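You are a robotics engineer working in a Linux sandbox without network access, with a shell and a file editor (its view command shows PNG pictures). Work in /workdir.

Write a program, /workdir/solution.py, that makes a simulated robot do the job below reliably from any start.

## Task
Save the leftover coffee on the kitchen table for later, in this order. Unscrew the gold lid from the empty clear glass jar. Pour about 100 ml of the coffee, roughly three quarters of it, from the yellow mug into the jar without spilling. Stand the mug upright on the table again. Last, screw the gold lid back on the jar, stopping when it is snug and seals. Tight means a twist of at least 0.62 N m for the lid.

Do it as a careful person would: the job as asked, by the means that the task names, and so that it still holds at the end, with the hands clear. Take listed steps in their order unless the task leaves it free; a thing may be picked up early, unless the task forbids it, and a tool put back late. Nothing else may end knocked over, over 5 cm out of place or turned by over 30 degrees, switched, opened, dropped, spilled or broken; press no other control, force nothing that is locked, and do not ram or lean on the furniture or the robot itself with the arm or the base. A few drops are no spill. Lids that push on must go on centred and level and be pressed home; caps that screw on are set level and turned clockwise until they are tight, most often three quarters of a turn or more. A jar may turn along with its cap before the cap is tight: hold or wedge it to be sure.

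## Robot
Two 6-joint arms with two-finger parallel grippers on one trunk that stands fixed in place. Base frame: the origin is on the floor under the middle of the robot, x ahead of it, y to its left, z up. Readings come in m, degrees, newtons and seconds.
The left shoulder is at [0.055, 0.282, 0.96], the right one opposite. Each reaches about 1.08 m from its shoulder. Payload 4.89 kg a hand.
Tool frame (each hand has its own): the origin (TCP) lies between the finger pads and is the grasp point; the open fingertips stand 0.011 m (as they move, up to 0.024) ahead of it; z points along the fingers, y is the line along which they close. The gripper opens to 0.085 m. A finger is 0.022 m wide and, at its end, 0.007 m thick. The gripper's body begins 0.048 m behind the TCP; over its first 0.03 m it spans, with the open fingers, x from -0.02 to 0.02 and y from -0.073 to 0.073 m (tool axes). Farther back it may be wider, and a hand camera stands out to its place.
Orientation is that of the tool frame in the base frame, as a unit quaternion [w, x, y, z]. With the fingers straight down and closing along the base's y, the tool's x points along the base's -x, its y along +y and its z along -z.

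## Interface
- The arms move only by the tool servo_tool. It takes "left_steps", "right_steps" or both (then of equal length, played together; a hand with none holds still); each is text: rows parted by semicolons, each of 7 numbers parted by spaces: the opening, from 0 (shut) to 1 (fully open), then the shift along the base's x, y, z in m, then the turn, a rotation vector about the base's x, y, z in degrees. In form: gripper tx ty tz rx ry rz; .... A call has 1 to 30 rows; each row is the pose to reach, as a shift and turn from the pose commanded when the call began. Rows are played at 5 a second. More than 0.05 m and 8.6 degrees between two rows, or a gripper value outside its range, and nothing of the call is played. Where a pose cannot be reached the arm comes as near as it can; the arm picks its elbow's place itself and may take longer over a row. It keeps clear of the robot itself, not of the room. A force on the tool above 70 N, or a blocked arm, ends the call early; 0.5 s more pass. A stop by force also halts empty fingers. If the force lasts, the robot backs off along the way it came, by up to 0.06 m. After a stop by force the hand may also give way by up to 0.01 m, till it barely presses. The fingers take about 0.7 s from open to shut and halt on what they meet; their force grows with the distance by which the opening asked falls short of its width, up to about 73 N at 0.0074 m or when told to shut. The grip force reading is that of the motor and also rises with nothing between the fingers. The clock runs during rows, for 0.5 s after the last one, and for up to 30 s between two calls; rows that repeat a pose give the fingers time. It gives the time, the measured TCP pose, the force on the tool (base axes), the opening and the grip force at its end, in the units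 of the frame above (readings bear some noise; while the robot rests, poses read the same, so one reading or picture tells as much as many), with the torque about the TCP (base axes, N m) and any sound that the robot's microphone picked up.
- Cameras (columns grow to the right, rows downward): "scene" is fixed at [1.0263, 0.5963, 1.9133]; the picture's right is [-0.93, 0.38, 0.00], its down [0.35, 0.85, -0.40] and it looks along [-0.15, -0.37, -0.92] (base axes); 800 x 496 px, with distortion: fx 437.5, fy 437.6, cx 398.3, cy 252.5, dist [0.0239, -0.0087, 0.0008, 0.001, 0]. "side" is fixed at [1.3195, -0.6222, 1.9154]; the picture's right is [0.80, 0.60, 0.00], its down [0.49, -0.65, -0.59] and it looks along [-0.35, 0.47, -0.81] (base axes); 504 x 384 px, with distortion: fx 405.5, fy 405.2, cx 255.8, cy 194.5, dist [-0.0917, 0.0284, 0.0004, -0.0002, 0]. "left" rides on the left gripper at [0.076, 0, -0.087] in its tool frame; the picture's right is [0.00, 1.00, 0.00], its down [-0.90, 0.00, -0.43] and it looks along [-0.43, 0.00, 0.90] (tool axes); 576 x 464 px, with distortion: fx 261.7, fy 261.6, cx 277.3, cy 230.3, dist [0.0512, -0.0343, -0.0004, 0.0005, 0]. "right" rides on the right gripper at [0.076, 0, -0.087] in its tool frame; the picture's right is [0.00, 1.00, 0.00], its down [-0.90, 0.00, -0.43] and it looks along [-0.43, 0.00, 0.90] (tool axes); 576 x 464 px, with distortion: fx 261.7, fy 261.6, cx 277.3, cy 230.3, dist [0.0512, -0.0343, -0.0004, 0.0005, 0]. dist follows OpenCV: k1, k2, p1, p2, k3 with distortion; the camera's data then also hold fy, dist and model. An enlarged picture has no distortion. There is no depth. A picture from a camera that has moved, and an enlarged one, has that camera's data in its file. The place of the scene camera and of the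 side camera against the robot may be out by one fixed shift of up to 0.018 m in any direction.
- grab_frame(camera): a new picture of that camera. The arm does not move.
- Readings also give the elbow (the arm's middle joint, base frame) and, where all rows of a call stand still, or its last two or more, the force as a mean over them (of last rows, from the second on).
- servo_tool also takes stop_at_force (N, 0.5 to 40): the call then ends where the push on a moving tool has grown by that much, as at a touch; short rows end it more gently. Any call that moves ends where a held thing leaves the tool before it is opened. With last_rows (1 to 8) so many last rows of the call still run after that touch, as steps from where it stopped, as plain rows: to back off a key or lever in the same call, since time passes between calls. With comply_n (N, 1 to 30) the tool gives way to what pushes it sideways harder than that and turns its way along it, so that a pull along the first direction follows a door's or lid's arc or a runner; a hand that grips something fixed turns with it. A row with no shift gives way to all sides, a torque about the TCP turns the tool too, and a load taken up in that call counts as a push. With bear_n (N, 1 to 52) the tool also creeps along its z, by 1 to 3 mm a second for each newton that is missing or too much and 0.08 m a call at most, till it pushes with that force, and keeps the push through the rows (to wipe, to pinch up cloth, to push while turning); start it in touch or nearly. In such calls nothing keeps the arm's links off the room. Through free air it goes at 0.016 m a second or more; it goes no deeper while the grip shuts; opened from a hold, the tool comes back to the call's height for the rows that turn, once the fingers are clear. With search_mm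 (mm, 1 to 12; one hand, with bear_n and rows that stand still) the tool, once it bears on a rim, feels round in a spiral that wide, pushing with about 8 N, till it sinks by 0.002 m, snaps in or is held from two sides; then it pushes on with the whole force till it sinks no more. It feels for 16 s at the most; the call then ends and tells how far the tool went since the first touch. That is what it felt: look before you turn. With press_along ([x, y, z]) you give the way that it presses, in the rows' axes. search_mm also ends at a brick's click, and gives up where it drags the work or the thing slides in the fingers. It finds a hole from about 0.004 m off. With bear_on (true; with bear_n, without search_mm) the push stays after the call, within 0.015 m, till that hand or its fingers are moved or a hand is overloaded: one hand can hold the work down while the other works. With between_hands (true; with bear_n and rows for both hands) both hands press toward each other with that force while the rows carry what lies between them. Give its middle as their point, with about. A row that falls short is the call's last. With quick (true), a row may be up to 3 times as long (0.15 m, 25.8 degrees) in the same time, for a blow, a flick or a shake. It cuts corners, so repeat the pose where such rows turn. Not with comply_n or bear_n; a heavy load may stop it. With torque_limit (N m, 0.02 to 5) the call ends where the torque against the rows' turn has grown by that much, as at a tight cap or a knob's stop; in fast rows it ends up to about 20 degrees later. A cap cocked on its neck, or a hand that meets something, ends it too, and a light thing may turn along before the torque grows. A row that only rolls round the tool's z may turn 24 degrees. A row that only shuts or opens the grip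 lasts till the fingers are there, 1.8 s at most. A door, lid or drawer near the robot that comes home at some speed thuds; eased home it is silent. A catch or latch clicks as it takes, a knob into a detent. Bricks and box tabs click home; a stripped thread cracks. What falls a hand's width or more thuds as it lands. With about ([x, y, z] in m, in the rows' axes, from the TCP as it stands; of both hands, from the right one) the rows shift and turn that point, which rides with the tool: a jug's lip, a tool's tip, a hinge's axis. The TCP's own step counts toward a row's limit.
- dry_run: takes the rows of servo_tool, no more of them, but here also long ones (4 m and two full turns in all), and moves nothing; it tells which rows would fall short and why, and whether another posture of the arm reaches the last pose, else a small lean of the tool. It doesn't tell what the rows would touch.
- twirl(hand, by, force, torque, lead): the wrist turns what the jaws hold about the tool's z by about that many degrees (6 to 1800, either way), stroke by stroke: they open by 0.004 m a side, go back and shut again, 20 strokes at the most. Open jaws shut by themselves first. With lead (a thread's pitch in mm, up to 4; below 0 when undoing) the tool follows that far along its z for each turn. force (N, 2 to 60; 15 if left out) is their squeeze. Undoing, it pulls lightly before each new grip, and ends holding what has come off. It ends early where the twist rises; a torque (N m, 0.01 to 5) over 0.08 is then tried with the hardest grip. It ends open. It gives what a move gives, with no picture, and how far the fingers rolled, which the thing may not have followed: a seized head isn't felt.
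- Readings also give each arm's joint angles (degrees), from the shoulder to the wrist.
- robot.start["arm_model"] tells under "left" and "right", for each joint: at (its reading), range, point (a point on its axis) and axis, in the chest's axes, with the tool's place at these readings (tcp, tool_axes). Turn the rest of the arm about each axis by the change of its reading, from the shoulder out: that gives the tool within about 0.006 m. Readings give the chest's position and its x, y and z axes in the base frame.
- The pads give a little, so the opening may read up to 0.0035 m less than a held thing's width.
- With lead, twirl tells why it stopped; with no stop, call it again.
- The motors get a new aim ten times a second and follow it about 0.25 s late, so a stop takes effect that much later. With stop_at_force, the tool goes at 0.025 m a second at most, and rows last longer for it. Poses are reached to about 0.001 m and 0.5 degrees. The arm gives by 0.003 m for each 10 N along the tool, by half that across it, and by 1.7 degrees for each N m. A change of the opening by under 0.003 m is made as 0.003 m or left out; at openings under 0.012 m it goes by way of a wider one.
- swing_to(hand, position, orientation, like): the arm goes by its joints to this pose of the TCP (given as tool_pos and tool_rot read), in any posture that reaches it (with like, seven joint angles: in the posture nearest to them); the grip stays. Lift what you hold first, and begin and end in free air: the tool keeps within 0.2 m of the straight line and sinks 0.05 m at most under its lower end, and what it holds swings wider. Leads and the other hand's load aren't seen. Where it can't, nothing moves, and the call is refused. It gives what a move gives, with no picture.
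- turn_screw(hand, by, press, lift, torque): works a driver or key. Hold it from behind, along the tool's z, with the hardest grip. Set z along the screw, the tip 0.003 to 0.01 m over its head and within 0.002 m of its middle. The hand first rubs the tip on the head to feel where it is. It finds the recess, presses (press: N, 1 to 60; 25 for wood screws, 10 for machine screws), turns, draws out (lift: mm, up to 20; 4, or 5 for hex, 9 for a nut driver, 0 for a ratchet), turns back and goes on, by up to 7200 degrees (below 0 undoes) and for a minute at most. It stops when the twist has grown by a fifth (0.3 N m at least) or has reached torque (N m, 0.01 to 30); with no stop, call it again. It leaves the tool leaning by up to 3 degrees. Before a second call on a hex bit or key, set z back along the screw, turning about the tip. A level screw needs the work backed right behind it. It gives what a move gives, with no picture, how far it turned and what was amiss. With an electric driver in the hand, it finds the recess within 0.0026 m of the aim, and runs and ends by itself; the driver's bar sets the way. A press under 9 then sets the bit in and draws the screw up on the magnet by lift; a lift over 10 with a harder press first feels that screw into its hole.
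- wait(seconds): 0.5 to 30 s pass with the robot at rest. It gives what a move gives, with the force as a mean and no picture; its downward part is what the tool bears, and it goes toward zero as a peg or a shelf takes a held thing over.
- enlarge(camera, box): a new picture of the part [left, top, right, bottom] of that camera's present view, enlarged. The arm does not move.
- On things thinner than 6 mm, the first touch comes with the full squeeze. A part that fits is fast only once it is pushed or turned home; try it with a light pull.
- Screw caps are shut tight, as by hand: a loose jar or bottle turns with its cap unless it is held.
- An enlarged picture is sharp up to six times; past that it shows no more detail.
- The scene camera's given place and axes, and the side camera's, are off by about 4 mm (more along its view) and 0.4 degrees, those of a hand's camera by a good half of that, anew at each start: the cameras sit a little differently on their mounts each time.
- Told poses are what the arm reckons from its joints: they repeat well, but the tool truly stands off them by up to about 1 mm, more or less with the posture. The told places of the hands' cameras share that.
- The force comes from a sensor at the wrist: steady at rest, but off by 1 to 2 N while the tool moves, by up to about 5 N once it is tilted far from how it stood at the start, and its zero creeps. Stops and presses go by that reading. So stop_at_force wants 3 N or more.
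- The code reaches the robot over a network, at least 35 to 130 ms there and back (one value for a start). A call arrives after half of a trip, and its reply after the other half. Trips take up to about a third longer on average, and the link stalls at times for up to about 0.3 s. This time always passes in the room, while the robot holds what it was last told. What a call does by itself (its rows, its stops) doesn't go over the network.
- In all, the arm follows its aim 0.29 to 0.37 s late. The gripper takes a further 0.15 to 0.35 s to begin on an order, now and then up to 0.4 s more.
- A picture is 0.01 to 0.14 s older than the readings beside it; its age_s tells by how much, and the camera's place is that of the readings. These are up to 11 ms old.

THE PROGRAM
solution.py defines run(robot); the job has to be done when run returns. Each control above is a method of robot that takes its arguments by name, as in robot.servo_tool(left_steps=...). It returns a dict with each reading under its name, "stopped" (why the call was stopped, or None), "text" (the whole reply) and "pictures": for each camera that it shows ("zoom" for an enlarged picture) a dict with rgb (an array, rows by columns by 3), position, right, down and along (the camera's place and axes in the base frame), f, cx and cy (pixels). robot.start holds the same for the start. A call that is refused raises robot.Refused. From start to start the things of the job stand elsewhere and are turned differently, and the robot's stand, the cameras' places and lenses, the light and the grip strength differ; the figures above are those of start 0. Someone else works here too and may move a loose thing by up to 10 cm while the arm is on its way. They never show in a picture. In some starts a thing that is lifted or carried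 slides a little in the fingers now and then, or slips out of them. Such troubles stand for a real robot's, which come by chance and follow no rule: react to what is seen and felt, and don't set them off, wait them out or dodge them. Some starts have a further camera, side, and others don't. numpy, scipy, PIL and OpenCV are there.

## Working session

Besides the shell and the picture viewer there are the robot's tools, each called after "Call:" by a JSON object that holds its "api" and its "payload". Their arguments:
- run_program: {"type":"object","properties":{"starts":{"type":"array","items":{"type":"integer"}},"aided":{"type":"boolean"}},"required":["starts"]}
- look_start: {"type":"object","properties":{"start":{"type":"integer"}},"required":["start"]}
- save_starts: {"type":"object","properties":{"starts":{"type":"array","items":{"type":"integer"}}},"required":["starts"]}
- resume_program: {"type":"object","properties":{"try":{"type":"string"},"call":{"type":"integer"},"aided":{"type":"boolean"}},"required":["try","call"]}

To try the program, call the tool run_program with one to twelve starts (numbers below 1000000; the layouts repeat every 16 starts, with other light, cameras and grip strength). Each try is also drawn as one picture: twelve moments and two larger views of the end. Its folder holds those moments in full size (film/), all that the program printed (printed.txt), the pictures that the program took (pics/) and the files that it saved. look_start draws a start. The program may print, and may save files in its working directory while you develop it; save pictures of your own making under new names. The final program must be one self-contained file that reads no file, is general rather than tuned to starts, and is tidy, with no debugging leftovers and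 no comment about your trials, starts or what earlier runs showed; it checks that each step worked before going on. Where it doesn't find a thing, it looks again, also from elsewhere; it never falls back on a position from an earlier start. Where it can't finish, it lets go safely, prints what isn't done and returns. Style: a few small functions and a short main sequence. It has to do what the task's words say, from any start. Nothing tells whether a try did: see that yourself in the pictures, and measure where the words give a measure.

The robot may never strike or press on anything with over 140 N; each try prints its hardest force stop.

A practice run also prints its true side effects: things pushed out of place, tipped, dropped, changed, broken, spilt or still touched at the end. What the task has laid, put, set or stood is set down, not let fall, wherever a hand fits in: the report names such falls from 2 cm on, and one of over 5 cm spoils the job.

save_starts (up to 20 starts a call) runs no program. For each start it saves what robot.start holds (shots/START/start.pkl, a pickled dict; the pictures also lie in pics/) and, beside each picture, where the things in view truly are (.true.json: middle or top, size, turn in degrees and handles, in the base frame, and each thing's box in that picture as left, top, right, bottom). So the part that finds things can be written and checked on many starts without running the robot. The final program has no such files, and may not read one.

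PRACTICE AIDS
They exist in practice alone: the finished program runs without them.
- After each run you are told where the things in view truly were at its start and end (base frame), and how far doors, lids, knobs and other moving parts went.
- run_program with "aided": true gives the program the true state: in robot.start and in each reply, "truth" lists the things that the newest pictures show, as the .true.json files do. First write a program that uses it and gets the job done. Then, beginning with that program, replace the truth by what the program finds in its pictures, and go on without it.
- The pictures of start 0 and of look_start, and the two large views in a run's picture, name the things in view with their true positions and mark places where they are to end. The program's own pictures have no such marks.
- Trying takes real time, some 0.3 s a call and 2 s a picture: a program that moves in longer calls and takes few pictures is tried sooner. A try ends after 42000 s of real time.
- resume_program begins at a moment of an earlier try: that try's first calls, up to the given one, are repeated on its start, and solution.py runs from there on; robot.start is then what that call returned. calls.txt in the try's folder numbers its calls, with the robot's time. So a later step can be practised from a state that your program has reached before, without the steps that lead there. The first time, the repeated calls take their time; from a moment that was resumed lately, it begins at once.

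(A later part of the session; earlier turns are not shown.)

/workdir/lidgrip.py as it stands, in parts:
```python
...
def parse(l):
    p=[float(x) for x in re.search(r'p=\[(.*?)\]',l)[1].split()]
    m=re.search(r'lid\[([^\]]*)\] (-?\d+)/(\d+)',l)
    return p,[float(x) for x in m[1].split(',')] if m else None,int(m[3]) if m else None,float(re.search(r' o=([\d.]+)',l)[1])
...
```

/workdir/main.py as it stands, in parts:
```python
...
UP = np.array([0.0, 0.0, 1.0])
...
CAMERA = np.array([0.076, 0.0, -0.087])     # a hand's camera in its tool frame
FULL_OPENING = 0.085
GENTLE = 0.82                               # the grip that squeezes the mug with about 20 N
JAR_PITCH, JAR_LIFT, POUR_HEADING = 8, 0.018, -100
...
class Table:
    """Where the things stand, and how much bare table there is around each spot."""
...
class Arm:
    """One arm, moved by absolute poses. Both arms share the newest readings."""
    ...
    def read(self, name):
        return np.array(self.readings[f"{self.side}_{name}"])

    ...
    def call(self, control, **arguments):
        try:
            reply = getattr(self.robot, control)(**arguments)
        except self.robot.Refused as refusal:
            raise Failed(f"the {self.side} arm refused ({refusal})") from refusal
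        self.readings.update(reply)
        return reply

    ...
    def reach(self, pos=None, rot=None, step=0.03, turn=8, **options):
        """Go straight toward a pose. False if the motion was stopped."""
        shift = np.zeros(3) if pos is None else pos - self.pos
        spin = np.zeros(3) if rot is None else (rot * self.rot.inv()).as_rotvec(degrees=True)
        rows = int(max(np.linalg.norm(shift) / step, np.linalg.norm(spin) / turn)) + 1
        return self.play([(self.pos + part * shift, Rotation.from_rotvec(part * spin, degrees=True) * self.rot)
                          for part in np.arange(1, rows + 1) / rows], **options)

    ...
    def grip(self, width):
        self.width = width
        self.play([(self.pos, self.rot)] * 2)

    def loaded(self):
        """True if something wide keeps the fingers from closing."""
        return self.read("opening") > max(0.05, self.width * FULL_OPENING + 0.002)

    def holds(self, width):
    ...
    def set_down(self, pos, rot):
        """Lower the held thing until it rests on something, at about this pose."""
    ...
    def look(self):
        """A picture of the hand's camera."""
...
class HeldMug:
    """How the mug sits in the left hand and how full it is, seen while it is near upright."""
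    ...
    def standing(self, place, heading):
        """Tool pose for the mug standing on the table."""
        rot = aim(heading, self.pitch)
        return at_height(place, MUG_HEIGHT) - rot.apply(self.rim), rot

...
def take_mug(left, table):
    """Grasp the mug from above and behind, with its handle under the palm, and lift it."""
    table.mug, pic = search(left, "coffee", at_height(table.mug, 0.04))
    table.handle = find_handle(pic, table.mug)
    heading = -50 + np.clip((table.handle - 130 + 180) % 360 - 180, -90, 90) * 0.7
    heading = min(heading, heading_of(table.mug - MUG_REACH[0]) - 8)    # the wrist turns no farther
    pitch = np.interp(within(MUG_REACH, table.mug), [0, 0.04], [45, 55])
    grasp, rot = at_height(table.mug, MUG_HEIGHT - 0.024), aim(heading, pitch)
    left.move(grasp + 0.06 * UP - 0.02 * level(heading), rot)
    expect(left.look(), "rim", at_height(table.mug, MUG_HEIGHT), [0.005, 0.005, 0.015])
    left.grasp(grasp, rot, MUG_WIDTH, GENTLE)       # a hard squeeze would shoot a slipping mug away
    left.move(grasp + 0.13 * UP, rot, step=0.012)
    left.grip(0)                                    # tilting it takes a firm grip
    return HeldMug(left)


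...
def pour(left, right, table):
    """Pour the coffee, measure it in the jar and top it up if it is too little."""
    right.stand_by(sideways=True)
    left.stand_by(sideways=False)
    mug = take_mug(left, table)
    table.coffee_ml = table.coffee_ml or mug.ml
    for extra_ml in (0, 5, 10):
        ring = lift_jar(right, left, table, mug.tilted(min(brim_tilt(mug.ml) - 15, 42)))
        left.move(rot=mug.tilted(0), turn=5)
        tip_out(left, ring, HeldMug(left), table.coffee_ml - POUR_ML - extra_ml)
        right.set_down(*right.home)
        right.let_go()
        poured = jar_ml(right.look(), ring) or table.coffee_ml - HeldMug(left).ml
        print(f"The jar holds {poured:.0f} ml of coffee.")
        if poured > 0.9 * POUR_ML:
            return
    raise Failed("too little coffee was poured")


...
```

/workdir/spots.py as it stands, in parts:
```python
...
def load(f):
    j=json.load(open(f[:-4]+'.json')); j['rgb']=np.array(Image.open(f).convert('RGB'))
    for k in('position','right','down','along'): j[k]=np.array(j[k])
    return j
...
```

```bash
cd /workdir && md5sum main.py solution.py runs/057_start640017/solution.py && cat runs/057_start640017/printed.txt && awk '{printf "%s:%s:%s ", $1,$2,substr($4,1,2)} END{print ""}' runs/057_start640017/calls.txt | fold -w 220 && ls runs/057_start640017/pics runs/057_start640017/film | tr '\n' ' '
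```

```text
408f8329408980476afa6aa50d497e5f  main.py
408f8329408980476afa6aa50d497e5f  solution.py
408f8329408980476afa6aa50d497e5f  runs/057_start640017/solution.py
Mishap: the mug has slid down in the fingers.
The jar holds 100 ml of coffee.
Mishap: the left hand did not feel its load come to rest.
The lid is tight at 0.86 N m.
1:4.2:sw 2:8.3:se 3:8.5:gr 4:10.5:se 5:10.6:gr 6:12.6:se 7:12.7:gr 8:14.6:se 9:14.8:gr 10:16.2:se 11:16.4:gr 12:19.1:sw 13:20.1:sw 14:24.1:se 15:24.2:gr 16:26.6:se 17:26.8:gr 18:29.1:se 19:29.3:gr 20:31.4:se 21:31.6:gr 2
2:35.3:se 23:37.7:se 24:39.0:se 25:40.2:se 26:42.6:se 27:43.7:se 28:43.8:gr 29:46.8:se 30:46.9:gr 31:50.0:se 32:52.7:se 33:54.4:se 34:55.4:se 35:58.7:se 36:60.4:se 37:61.5:se 38:63.9:se 39:67.1:se 40:68.1:se 41:70.6:se 4
2:72.4:se 43:73.4:se 44:76.6:se 45:78.3:se 46:79.3:se 47:81.8:se 48:85.0:se 49:86.0:se 50:87.8:se 51:89.4:se 52:90.4:se 53:93.7:se 54:95.3:se 55:96.3:se 56:97.8:se 57:101.0:se 58:102.0:se 59:104.5:se 60:106.1:se 61:107.1
:se 62:110.3:se 63:112.5:se 64:113.6:se 65:116.7:se 66:118.5:se 67:122.8:se 68:124.3:se 69:126.1:se 70:127.7:se 71:129.7:se 72:134.7:se 73:134.9:gr 74:136.1:se 75:140.0:sw 76:142.0:se 77:146.2:sw 78:149.0:se 79:149.2:gr 
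80:150.7:se 81:150.8:gr 82:154.4:se 83:156.6:se 84:159.6:se 85:161.1:se 86:161.2:gr 87:162.9:se 88:164.9:se 89:166.8:se 90:168.4:se 91:170.2:se 92:171.2:sw 93:172.5:se 94:174.3:sw 95:177.3:se 96:177.5:gr 97:179.0:se 98:1
79.1:gr 99:182.6:se 100:184.2:se 101:187.3:se 102:188.9:se 103:189.1:gr 104:193.7:se 105:193.8:gr 106:197.0:se 107:197.2:gr 108:199.2:se 109:199.4:gr 110:203.0:se 111:204.9:se 112:205.1:gr 113:206.8:se 114:206.9:gr 115:2
09.8:se 116:209.9:gr 117:215.7:se 118:219.5:se 119:223.0:se 120:224.0:se 121:226.4:se 122:228.0:se 123:230.0:se 124:230.2:gr 125:231.4:se 126:231.5:gr 127:235.8:se 128:238.4:se 129:241.5:se 130:242.8:se 131:244.8:se 132:
246.4:se 133:248.2:se 134:249.7:se 135:249.9:gr 136:251.8:se 137:256.7:sw 138:257.9:se 139:261.8:sw 140:264.7:se 141:264.8:gr 142:267.1:se 143:267.2:gr 144:269.3:se 145:269.4:gr 146:271.7:se 147:271.9:gr 148:274.0:se 149
:274.2:gr 150:277.8:se 151:280.3:se 152:281.3:se 153:281.5:gr 154:283.6:se 155:283.7:gr 156:288.8:se 157:289.0:gr 158:292.0:se 159:294.6:se 160:296.2:se 161:299.2:se 162:302.3:se 163:306.1:se 164:308.6:se 165:311.6:se 16
6:312.6:se 167:315.1:se 168:319.0:se 169:321.0:se 170:324.0:se 171:325.0:se 172:327.5:se 173:333.8:se 174:335.2:se 175:336.4:se 176:337.7:se 177:339.1:se 178:340.3:se 179:341.7:se 180:342.9:se 181:344.8:se 182:346.4:se 1
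83:346.6:gr 184:348.2:se 185:350.2:se 186:351.7:se 187:354.7:sw 188:356.8:se 189:358.2:sw 
runs/057_start640017/film: 00_0s.png 01_20s.png 02_50s.png 03_67s.png 04_90s.png 05_110s.png 06_142s.png 07_168s.png 08_210s.png 09_248s.png 10_312s.png 11_358s.png  runs/057_start640017/pics: 000_left.json 000_left.png 000_right.json 000_right.png 000_scene.json 000_scene.png 000_side.json 000_side.png 004_right.json 004_right.png 006_right.json 006_right.png 008_right.json 008_right.png 011_right.json 011_right.png 013_right.json 013_right.png 018_right.json 018_right.png 021_right.json 021_right.png 023_right.json 023_right.png 025_right.json 025_right.png 034_right.json 034_right.png 036_right.json 036_right.png 093_right.json 093_right.png 100_left.json 100_left.png 103_left.json 103_left.png 109_left.json 109_left.png 121_left.json 121_left.png 123_left.json 123_left.png 129_left.json 129_left.png 131_left.json 131_left.png 133_left.json 133_left.png 136_left.json 136_left.png 139_left.json 139_left.png 141_left.json 141_left.png 144_left.json 144_left.png 153_right.json 153_right.png 155_left.json 155_left.png 166_left.json 166_left.png 173_right.json 173_right.png 175_right.json 175_right.png 177_right.json 177_right.png 179_right.json 179_right.png 181_right.json 181_right.png 186_right.json 186_right.png 188_right.json 188_right.png 190_right.json 190_right.png 219_right.json 219_right.png 
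```

View /workdir/runs/057_start640017/film.png

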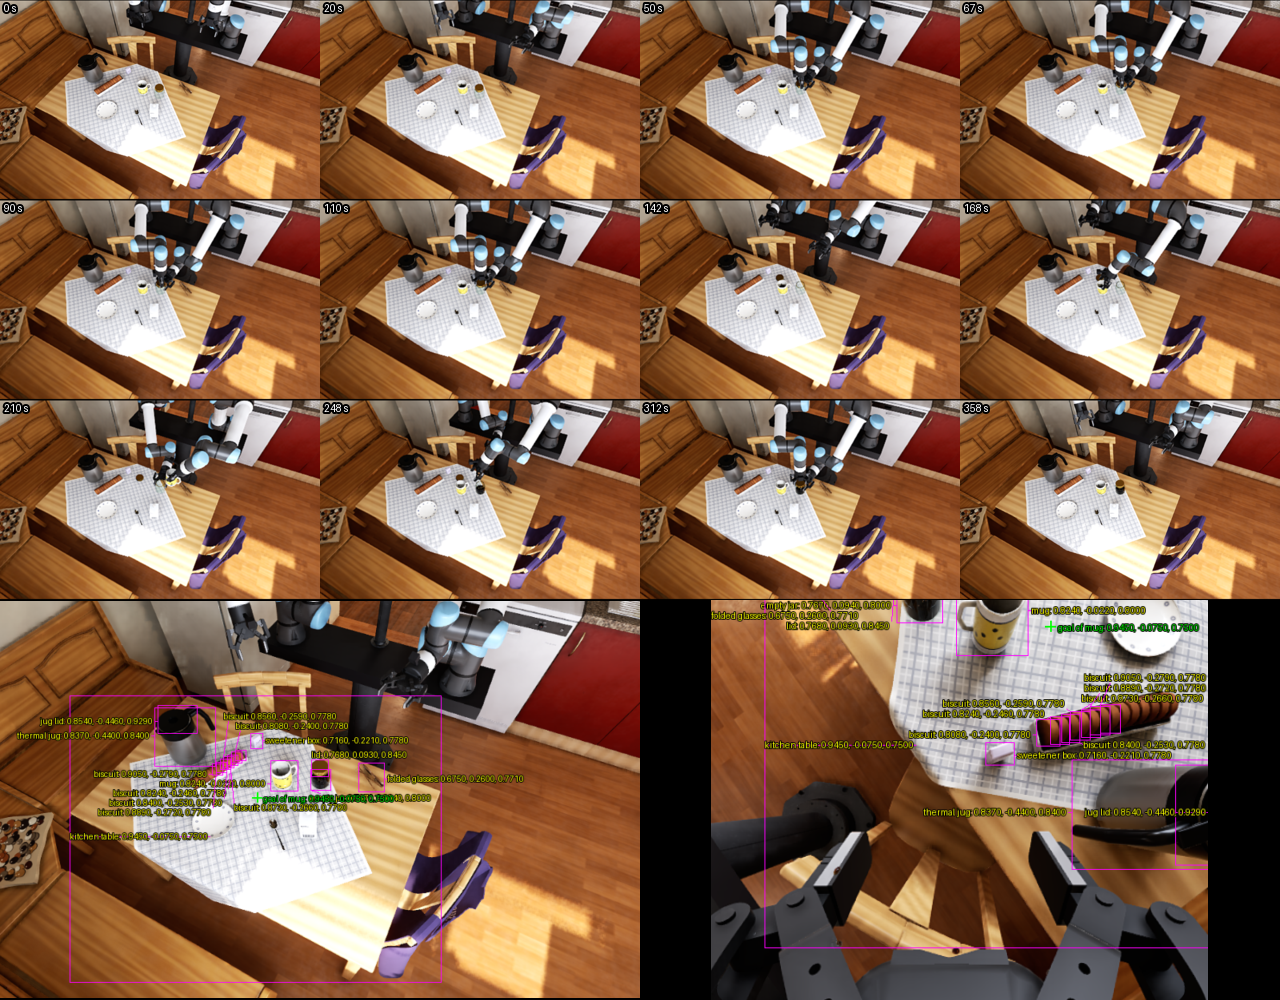

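```bash
cd /workdir && cat > exp5.py <<'EOF'

def run(robot):
    readings, table = dict(robot.start), Table()
    left = Arm(robot, "left", readings)
    left.width = 0
    left.grip(GENTLE)
    log("grip force", left.read("grasp_force"))
    m = HeldMug(left)
    c = [t for t in readings["truth"] if t["name"] == "mug"]
    log(c)
    try:
        left.set_down(*m.standing(np.array(PLACE), HEADING))
    except Failed as e:
        log("FAILED", e, left.read("opening"), left.read("grasp_force"), readings["stopped"])
    left.look()
EOF
python3 - <<'EOF'
import json
for n in ("103_left","109_left","121_left","123_left","129_left","155_left","166_left"):
    d = json.load(open(f"runs/057_start640017/pics/{n}.json")); print(n, {k: d[k] for k in ("position","along") if k in d})
EOF
python3 - <<'EOF'
from PIL import Image
r = "runs/057_start640017/pics/"
ims = [Image.open(r + n + ".png").convert("RGB").resize((432, 348)) for n in ("109_left", "129_left", "155_left", "166_left")]
s = Image.new("RGB", (432 * 4, 348))
for i, im in enumerate(ims): s.paste(im, (432 * i, 0))
s.save("v_640017.png")
EOF
```

```text
103_left {'position': [0.8248, -0.0148, 0.9977], 'along': [0.1078, -0.1321, -0.9854]}
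109_left {'position': [0.8383, -0.0299, 1.0666], 'along': [0.1002, -0.1317, -0.9862]}
121_left {'position': [0.8298, -0.0215, 1.0699], 'along': [-0.0042, -0.0003, -1.0]}
123_left {'position': [0.8269, -0.015, 0.9969], 'along': [0.1049, -0.1301, -0.9859]}
129_left {'position': [0.8402, -0.0305, 1.0668], 'along': [0.1038, -0.1305, -0.986]}
155_left {'position': [0.7774, 0.1701, 1.1081], 'along': [-0.0199, -0.146, -0.9891]}
166_left {'position': [0.8322, -0.0217, 1.0762], 'along': [0.0012, 0.0008, -1.0]}
```

View /workdir/v_640017.png

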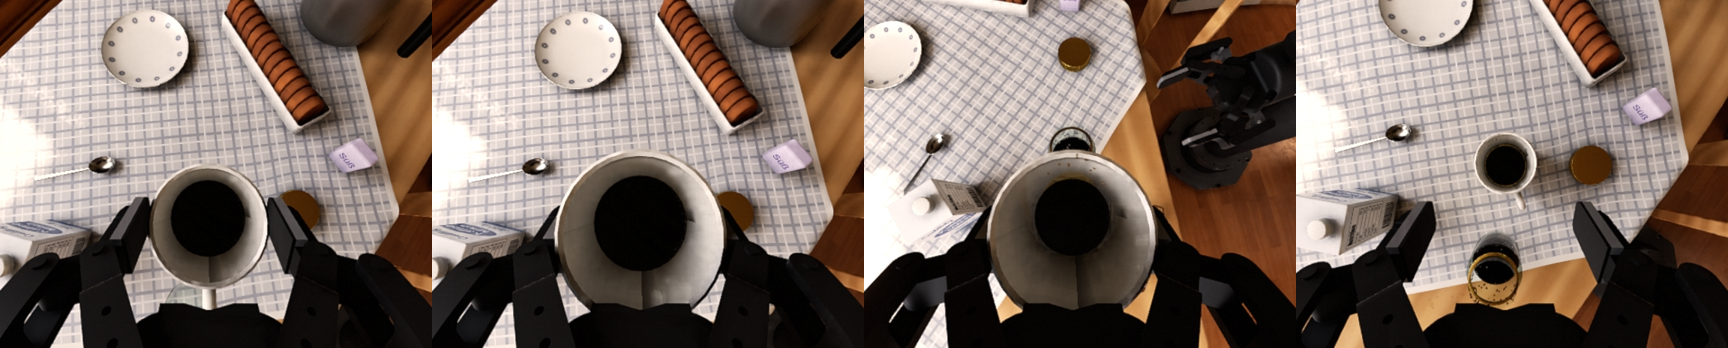

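```bash
cd /workdir && cat main.py dev.py > solution.py && cat >> solution.py <<'EOF'

def run(robot):
    readings = dict(robot.start)
    left = Arm(robot, "left", readings); left.width = GENTLE
    def show(tag):
        m = [t for t in readings.get("truth") or [] if t["name"] == "mug"]
        print(tag, left.pos, left.read("ft_force"), "open", left.read("opening"), "grip", left.read("grasp_force"), readings.get("stopped"), [(t["centre"], t["yaw"], t["tilt"]) for t in m])
    show("start")
    ok = left.reach(left.pos - 0.057 * UP, step=0.003, stop_at_force=4)
    show(f"lowered {ok}")
    left.call("wait", seconds=1); show("waited")
EOF
```

```text
(no output)
```

Call:
{"api": "resume_program", "payload": {"try": "057_start640017", "call": 128, "aided": true}}

```text
start 640017: the program ran to its end; ended at 243 s after 2 calls; force stops 0; side effects: mug table is still touched; picture: runs/058_start640017/film.png
truly, at the start (base frame, m): empty jar middle [0.803, 0.106, 0.8], turned 178.0 degrees; mug middle [0.82, -0.008, 0.8], turned 130.0 degrees; kitchen table top [0.945, -0.075, 0.75], turned 180.0 degrees; sweetener box middle [0.715, -0.22, 0.778], turned 165.0 degrees; folded glasses middle [0.675, 0.26, 0.771], turned -118.0 degrees; biscuit middle [0.807, -0.242, 0.778], turned 158.0 degrees; biscuit middle [0.823, -0.249, 0.778], turned 158.0 degrees; jug lid middle [0.854, -0.446, 0.929], turned to -0.0 degrees (shut 0.0, open 75.0); biscuit middle [0.839, -0.256, 0.778], turned 158.0 degrees
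truly, at the end (base frame, m): empty jar middle [0.766, 0.095, 0.8], turned -177.0 degrees; mug middle [0.819, -0.014, 0.802], turned 144.0 degrees; kitchen table top [0.945, -0.075, 0.75], turned 180.0 degrees; lid middle [0.727, -0.109, 0.759], turned -175.0 degrees; folded glasses middle [0.675, 0.26, 0.771], turned -118.0 degrees; teaspoon middle [1.035, 0.06, 0.756], turned -130.0 degrees; milk carton middle [0.97, 0.15, 0.809], turned -155.0 degrees; tablecloth middle [1.011, -0.111, 0.74], its own corners [[1.019, 0.409, 0.751], [0.586, -0.111, 0.664], [1.02, -0.631, 0.751], [1.297, -0.112, 0.504]], 89% lying open; biscuit middle [0.808, -0.24, 0.778], turned 156.0 degrees; biscuit middle [0.824, -0.246, 0.778], turned 157.0 degrees; sweetener box middle [0.716, -0.221, 0.778], turned 164.0 degrees; biscuit middle [0.84, -0.253, 0.778], turned 157.0 degrees; biscuit middle [0.856, -0.259, 0.778], turned 157.0 degrees; biscuit middle [0.873, -0.266, 0.778], turned 157.0 degrees; biscuit middle [0.889, -0.272, 0.778], turned 157.0 degrees; biscuit middle [0.905, -0.279, 0.778], turned 157.0 degrees
truly, parts that move: jug lid turns from 0 (shut) to 75 (open) degrees: -0 at the start, -0 to -0 on the way, -0 at the end
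start [ 0.8306 -0.0216  0.8658] [ 0.4  0.4 -2.8] open 0.0709 grip 20.9 None [([0.819, -0.014, 0.829], 144.0, 9)]
lowered False [ 0.8307 -0.0217  0.8379] [ 1.   0.3 -2.5] open 0.0709 grip 20.4 stopped in row 12 (left hand): the force on the tool changed by as much as was asked; the commanded pose now lies on the row's line, as far along as the tool got [([0.819, -0.014, 0.801], 144.0, 9)]
waited [ 0.8308 -0.0218  0.8382] [ 0.8  0.7 -2.6] open 0.0709 grip 21.0 None [([0.819, -0.014, 0.802], 144.0, 9)]
```

```bash
cd /workdir && cp main.py solution.py && md5sum solution.py
```

```text
408f8329408980476afa6aa50d497e5f  solution.py
```

```bash
cd /workdir && cat main.py dev.py > solution.py && cat >> solution.py <<'EOF'

def run(robot):
    readings = dict(robot.start)
    left = Arm(robot, "left", readings); left.width = 0
    def show(tag):
        m = [t for t in readings.get("truth") or [] if t["name"] == "mug"]
        print(tag, left.pos, "open", left.read("opening"), "grip", left.read("grasp_force"), str(readings.get("stopped"))[:60], [(t["centre"], t["yaw"], t["tilt"]) for t in m])
    left.grip(0); show("firm")
    if readings["t"] < 200:
        left.reach(left.pos + 0.13 * UP, step=0.012); left.call("wait", seconds=0.5); show("lifted")
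    else:
        try:
            left.set_down(*HeldMug(left).standing(np.array([0.8306, -0.0216, 0]), -51.5))
        except Failed as e:
            print(e)
        show("down")
EOF
```

```text
(no output)
```

Call:
{"api": "resume_program", "payload": {"try": "057_start640017", "call": 124, "aided": true}}

```text
start 640017: the program ran to its end; ended at 242 s after 5 calls; force stops 0; side effects: mug table is still touched; picture: runs/059_start640017/film.png
truly, at the start (base frame, m): empty jar middle [0.803, 0.106, 0.8], turned 178.0 degrees; mug middle [0.82, -0.008, 0.8], turned 130.0 degrees; kitchen table top [0.945, -0.075, 0.75], turned 180.0 degrees; sweetener box middle [0.715, -0.22, 0.778], turned 165.0 degrees; folded glasses middle [0.675, 0.26, 0.771], turned -118.0 degrees; biscuit middle [0.807, -0.242, 0.778], turned 158.0 degrees; biscuit middle [0.823, -0.249, 0.778], turned 158.0 degrees; jug lid middle [0.854, -0.446, 0.929], turned to -0.0 degrees (shut 0.0, open 75.0); biscuit middle [0.839, -0.256, 0.778], turned 158.0 degrees
truly, at the end (base frame, m): empty jar middle [0.766, 0.095, 0.8], turned -177.0 degrees; mug middle [0.815, -0.008, 0.801], turned 143.0 degrees; kitchen table top [0.945, -0.075, 0.75], turned 180.0 degrees; lid middle [0.727, -0.109, 0.759], turned -175.0 degrees; folded glasses middle [0.675, 0.26, 0.771], turned -118.0 degrees; teaspoon middle [1.035, 0.06, 0.756], turned -130.0 degrees; milk carton middle [0.97, 0.15, 0.809], turned -155.0 degrees; tablecloth middle [1.011, -0.111, 0.74], its own corners [[1.019, 0.409, 0.751], [0.586, -0.111, 0.664], [1.02, -0.631, 0.751], [1.297, -0.112, 0.504]], 89% lying open; biscuit middle [0.808, -0.24, 0.778], turned 156.0 degrees;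 biscuit middle [0.824, -0.246, 0.778], turned 157.0 degrees; sweetener box middle [0.716, -0.221, 0.778], turned 164.0 degrees; biscuit middle [0.84, -0.253, 0.778], turned 157.0 degrees; biscuit middle [0.856, -0.259, 0.778], turned 157.0 degrees; biscuit middle [0.873, -0.266, 0.778], turned 157.0 degrees; biscuit middle [0.889, -0.272, 0.778], turned 157.0 degrees; biscuit middle [0.905, -0.279, 0.778], turned 157.0 degrees
truly, parts that move: jug lid turns from 0 (shut) to 75 (open) degrees: -0 at the start, -0 to -0 on the way, -0 at the end
firm [0.7802 0.1845 0.9944] open 0.0727 grip 66.6 None [([0.782, 0.199, 0.971], 84.0, 1)]
down [ 0.8287 -0.0191  0.8351] open 0.0709 grip 68.5 stopped in row 13 (left hand): the force on the tool changed [([0.815, -0.008, 0.801], 143.0, 8)]
```

Call:
{"api": "resume_program", "payload": {"try": "057_start640017", "call": 82, "aided": true}}

```text
start 640017: the program ran to its end; ended at 162 s after 3 calls; force stops 0; side effects: mug table is still touched; picture: runs/060_start640017/film.png
truly, at the start (base frame, m): empty jar middle [0.803, 0.106, 0.8], turned 178.0 degrees; mug middle [0.82, -0.008, 0.8], turned 130.0 degrees; kitchen table top [0.945, -0.075, 0.75], turned 180.0 degrees; sweetener box middle [0.715, -0.22, 0.778], turned 165.0 degrees; folded glasses middle [0.675, 0.26, 0.771], turned -118.0 degrees; biscuit middle [0.807, -0.242, 0.778], turned 158.0 degrees; biscuit middle [0.823, -0.249, 0.778], turned 158.0 degrees; jug lid middle [0.854, -0.446, 0.929], turned to -0.0 degrees (shut 0.0, open 75.0); biscuit middle [0.839, -0.256, 0.778], turned 158.0 degrees
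truly, at the end (base frame, m): empty jar middle [0.766, 0.097, 0.8], turned -176.0 degrees; mug middle [0.822, -0.009, 0.896], turned 131.0 degrees; kitchen table top [0.945, -0.075, 0.75], turned 180.0 degrees; lid middle [0.727, -0.109, 0.759], turned -175.0 degrees; milk carton middle [0.97, 0.15, 0.809], turned -155.0 degrees; biscuit middle [0.808, -0.24, 0.778], turned 157.0 degrees; teaspoon middle [1.035, 0.06, 0.756], turned -130.0 degrees; biscuit middle [0.824, -0.246, 0.778], turned 157.0 degrees; sweetener box middle [0.716, -0.221, 0.778], turned 164.0 degrees; biscuit middle [0.84, -0.253, 0.778], turned 157.0 degrees; tablecloth middle [1.011, -0.111, 0.74], its own corners [[1.019, 0.409, 0.751], [0.586, -0.111, 0.664], [1.02, -0.631, 0.751], [1.297, -0.112, 0.504]], 89% lying open; biscuit middle [0.857, -0.259, 0.778], turned 157.0 degrees; biscuit middle [0.873, -0.266, 0.778], turned 157.0 degrees; biscuit middle [0.889, -0.272, 0.778], turned 157.0 degrees; biscuit middle [0.905, -0.279, 0.778], turned 156.0 degrees; biscuit middle [0.921, -0.286, 0.778], turned 156.0 degrees
truly, parts that move: jug lid turns from 0 (shut) to 75 (open) degrees: -0 at the start, -0 to -0 on the way, -0 at the end
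firm [ 0.8304 -0.0202  0.8224] open 0.0731 grip 69.8 None [([0.82, -0.008, 0.8], 130.0, 0)]
lifted [ 0.8311 -0.0199  0.9522] open 0.0734 grip 71.4 None [([0.822, -0.009, 0.896], 131.0, 1)]
```

```bash
cd /workdir && cp main.py solution.py && md5sum solution.py
```

```text
408f8329408980476afa6aa50d497e5f  solution.py
```

```bash
cd /workdir && python3 - <<'EOF'
s = open('main_v8.py').read()
def sub(a, b):
    global s
    assert s.count(a) == 1, a
    s = s.replace(a, b)
sub('''FULL_OPENING = 0.085
''', '')
sub('''        return self.read("opening") > max(0.05, self.width * FULL_OPENING + 0.002)
''', '''        return self.read("opening") > 0.05 and self.read("grasp_force") > 5
''')
sub('''    left.grip(0)                                    # tilting it takes a firm grip
''', '')
sub('''    mug = take_mug(left, table)
''', '''    mug = take_mug(left, table)
    left.grip(0)        # tilting it takes a firm grip
''')
open('main_v9.py', 'w').write(s)
EOF
cp main_v9.py main.py; cp main.py solution.py; diff main_v8.py main.py; python3 -c "import ast;ast.parse(open('solution.py').read())"; md5sum solution.py
```

```text
24d23
< FULL_OPENING = 0.085
299c298
<         return self.read("opening") > max(0.05, self.width * FULL_OPENING + 0.002)
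---
>         return self.read("opening") > 0.05 and self.read("grasp_force") > 5
586d584
<     left.grip(0)                                    # tilting it takes a firm grip
637a636
>     left.grip(0)        # tilting it takes a firm grip
f0f03b700024c32c8dd2ef23b05adfe2  solution.py
```

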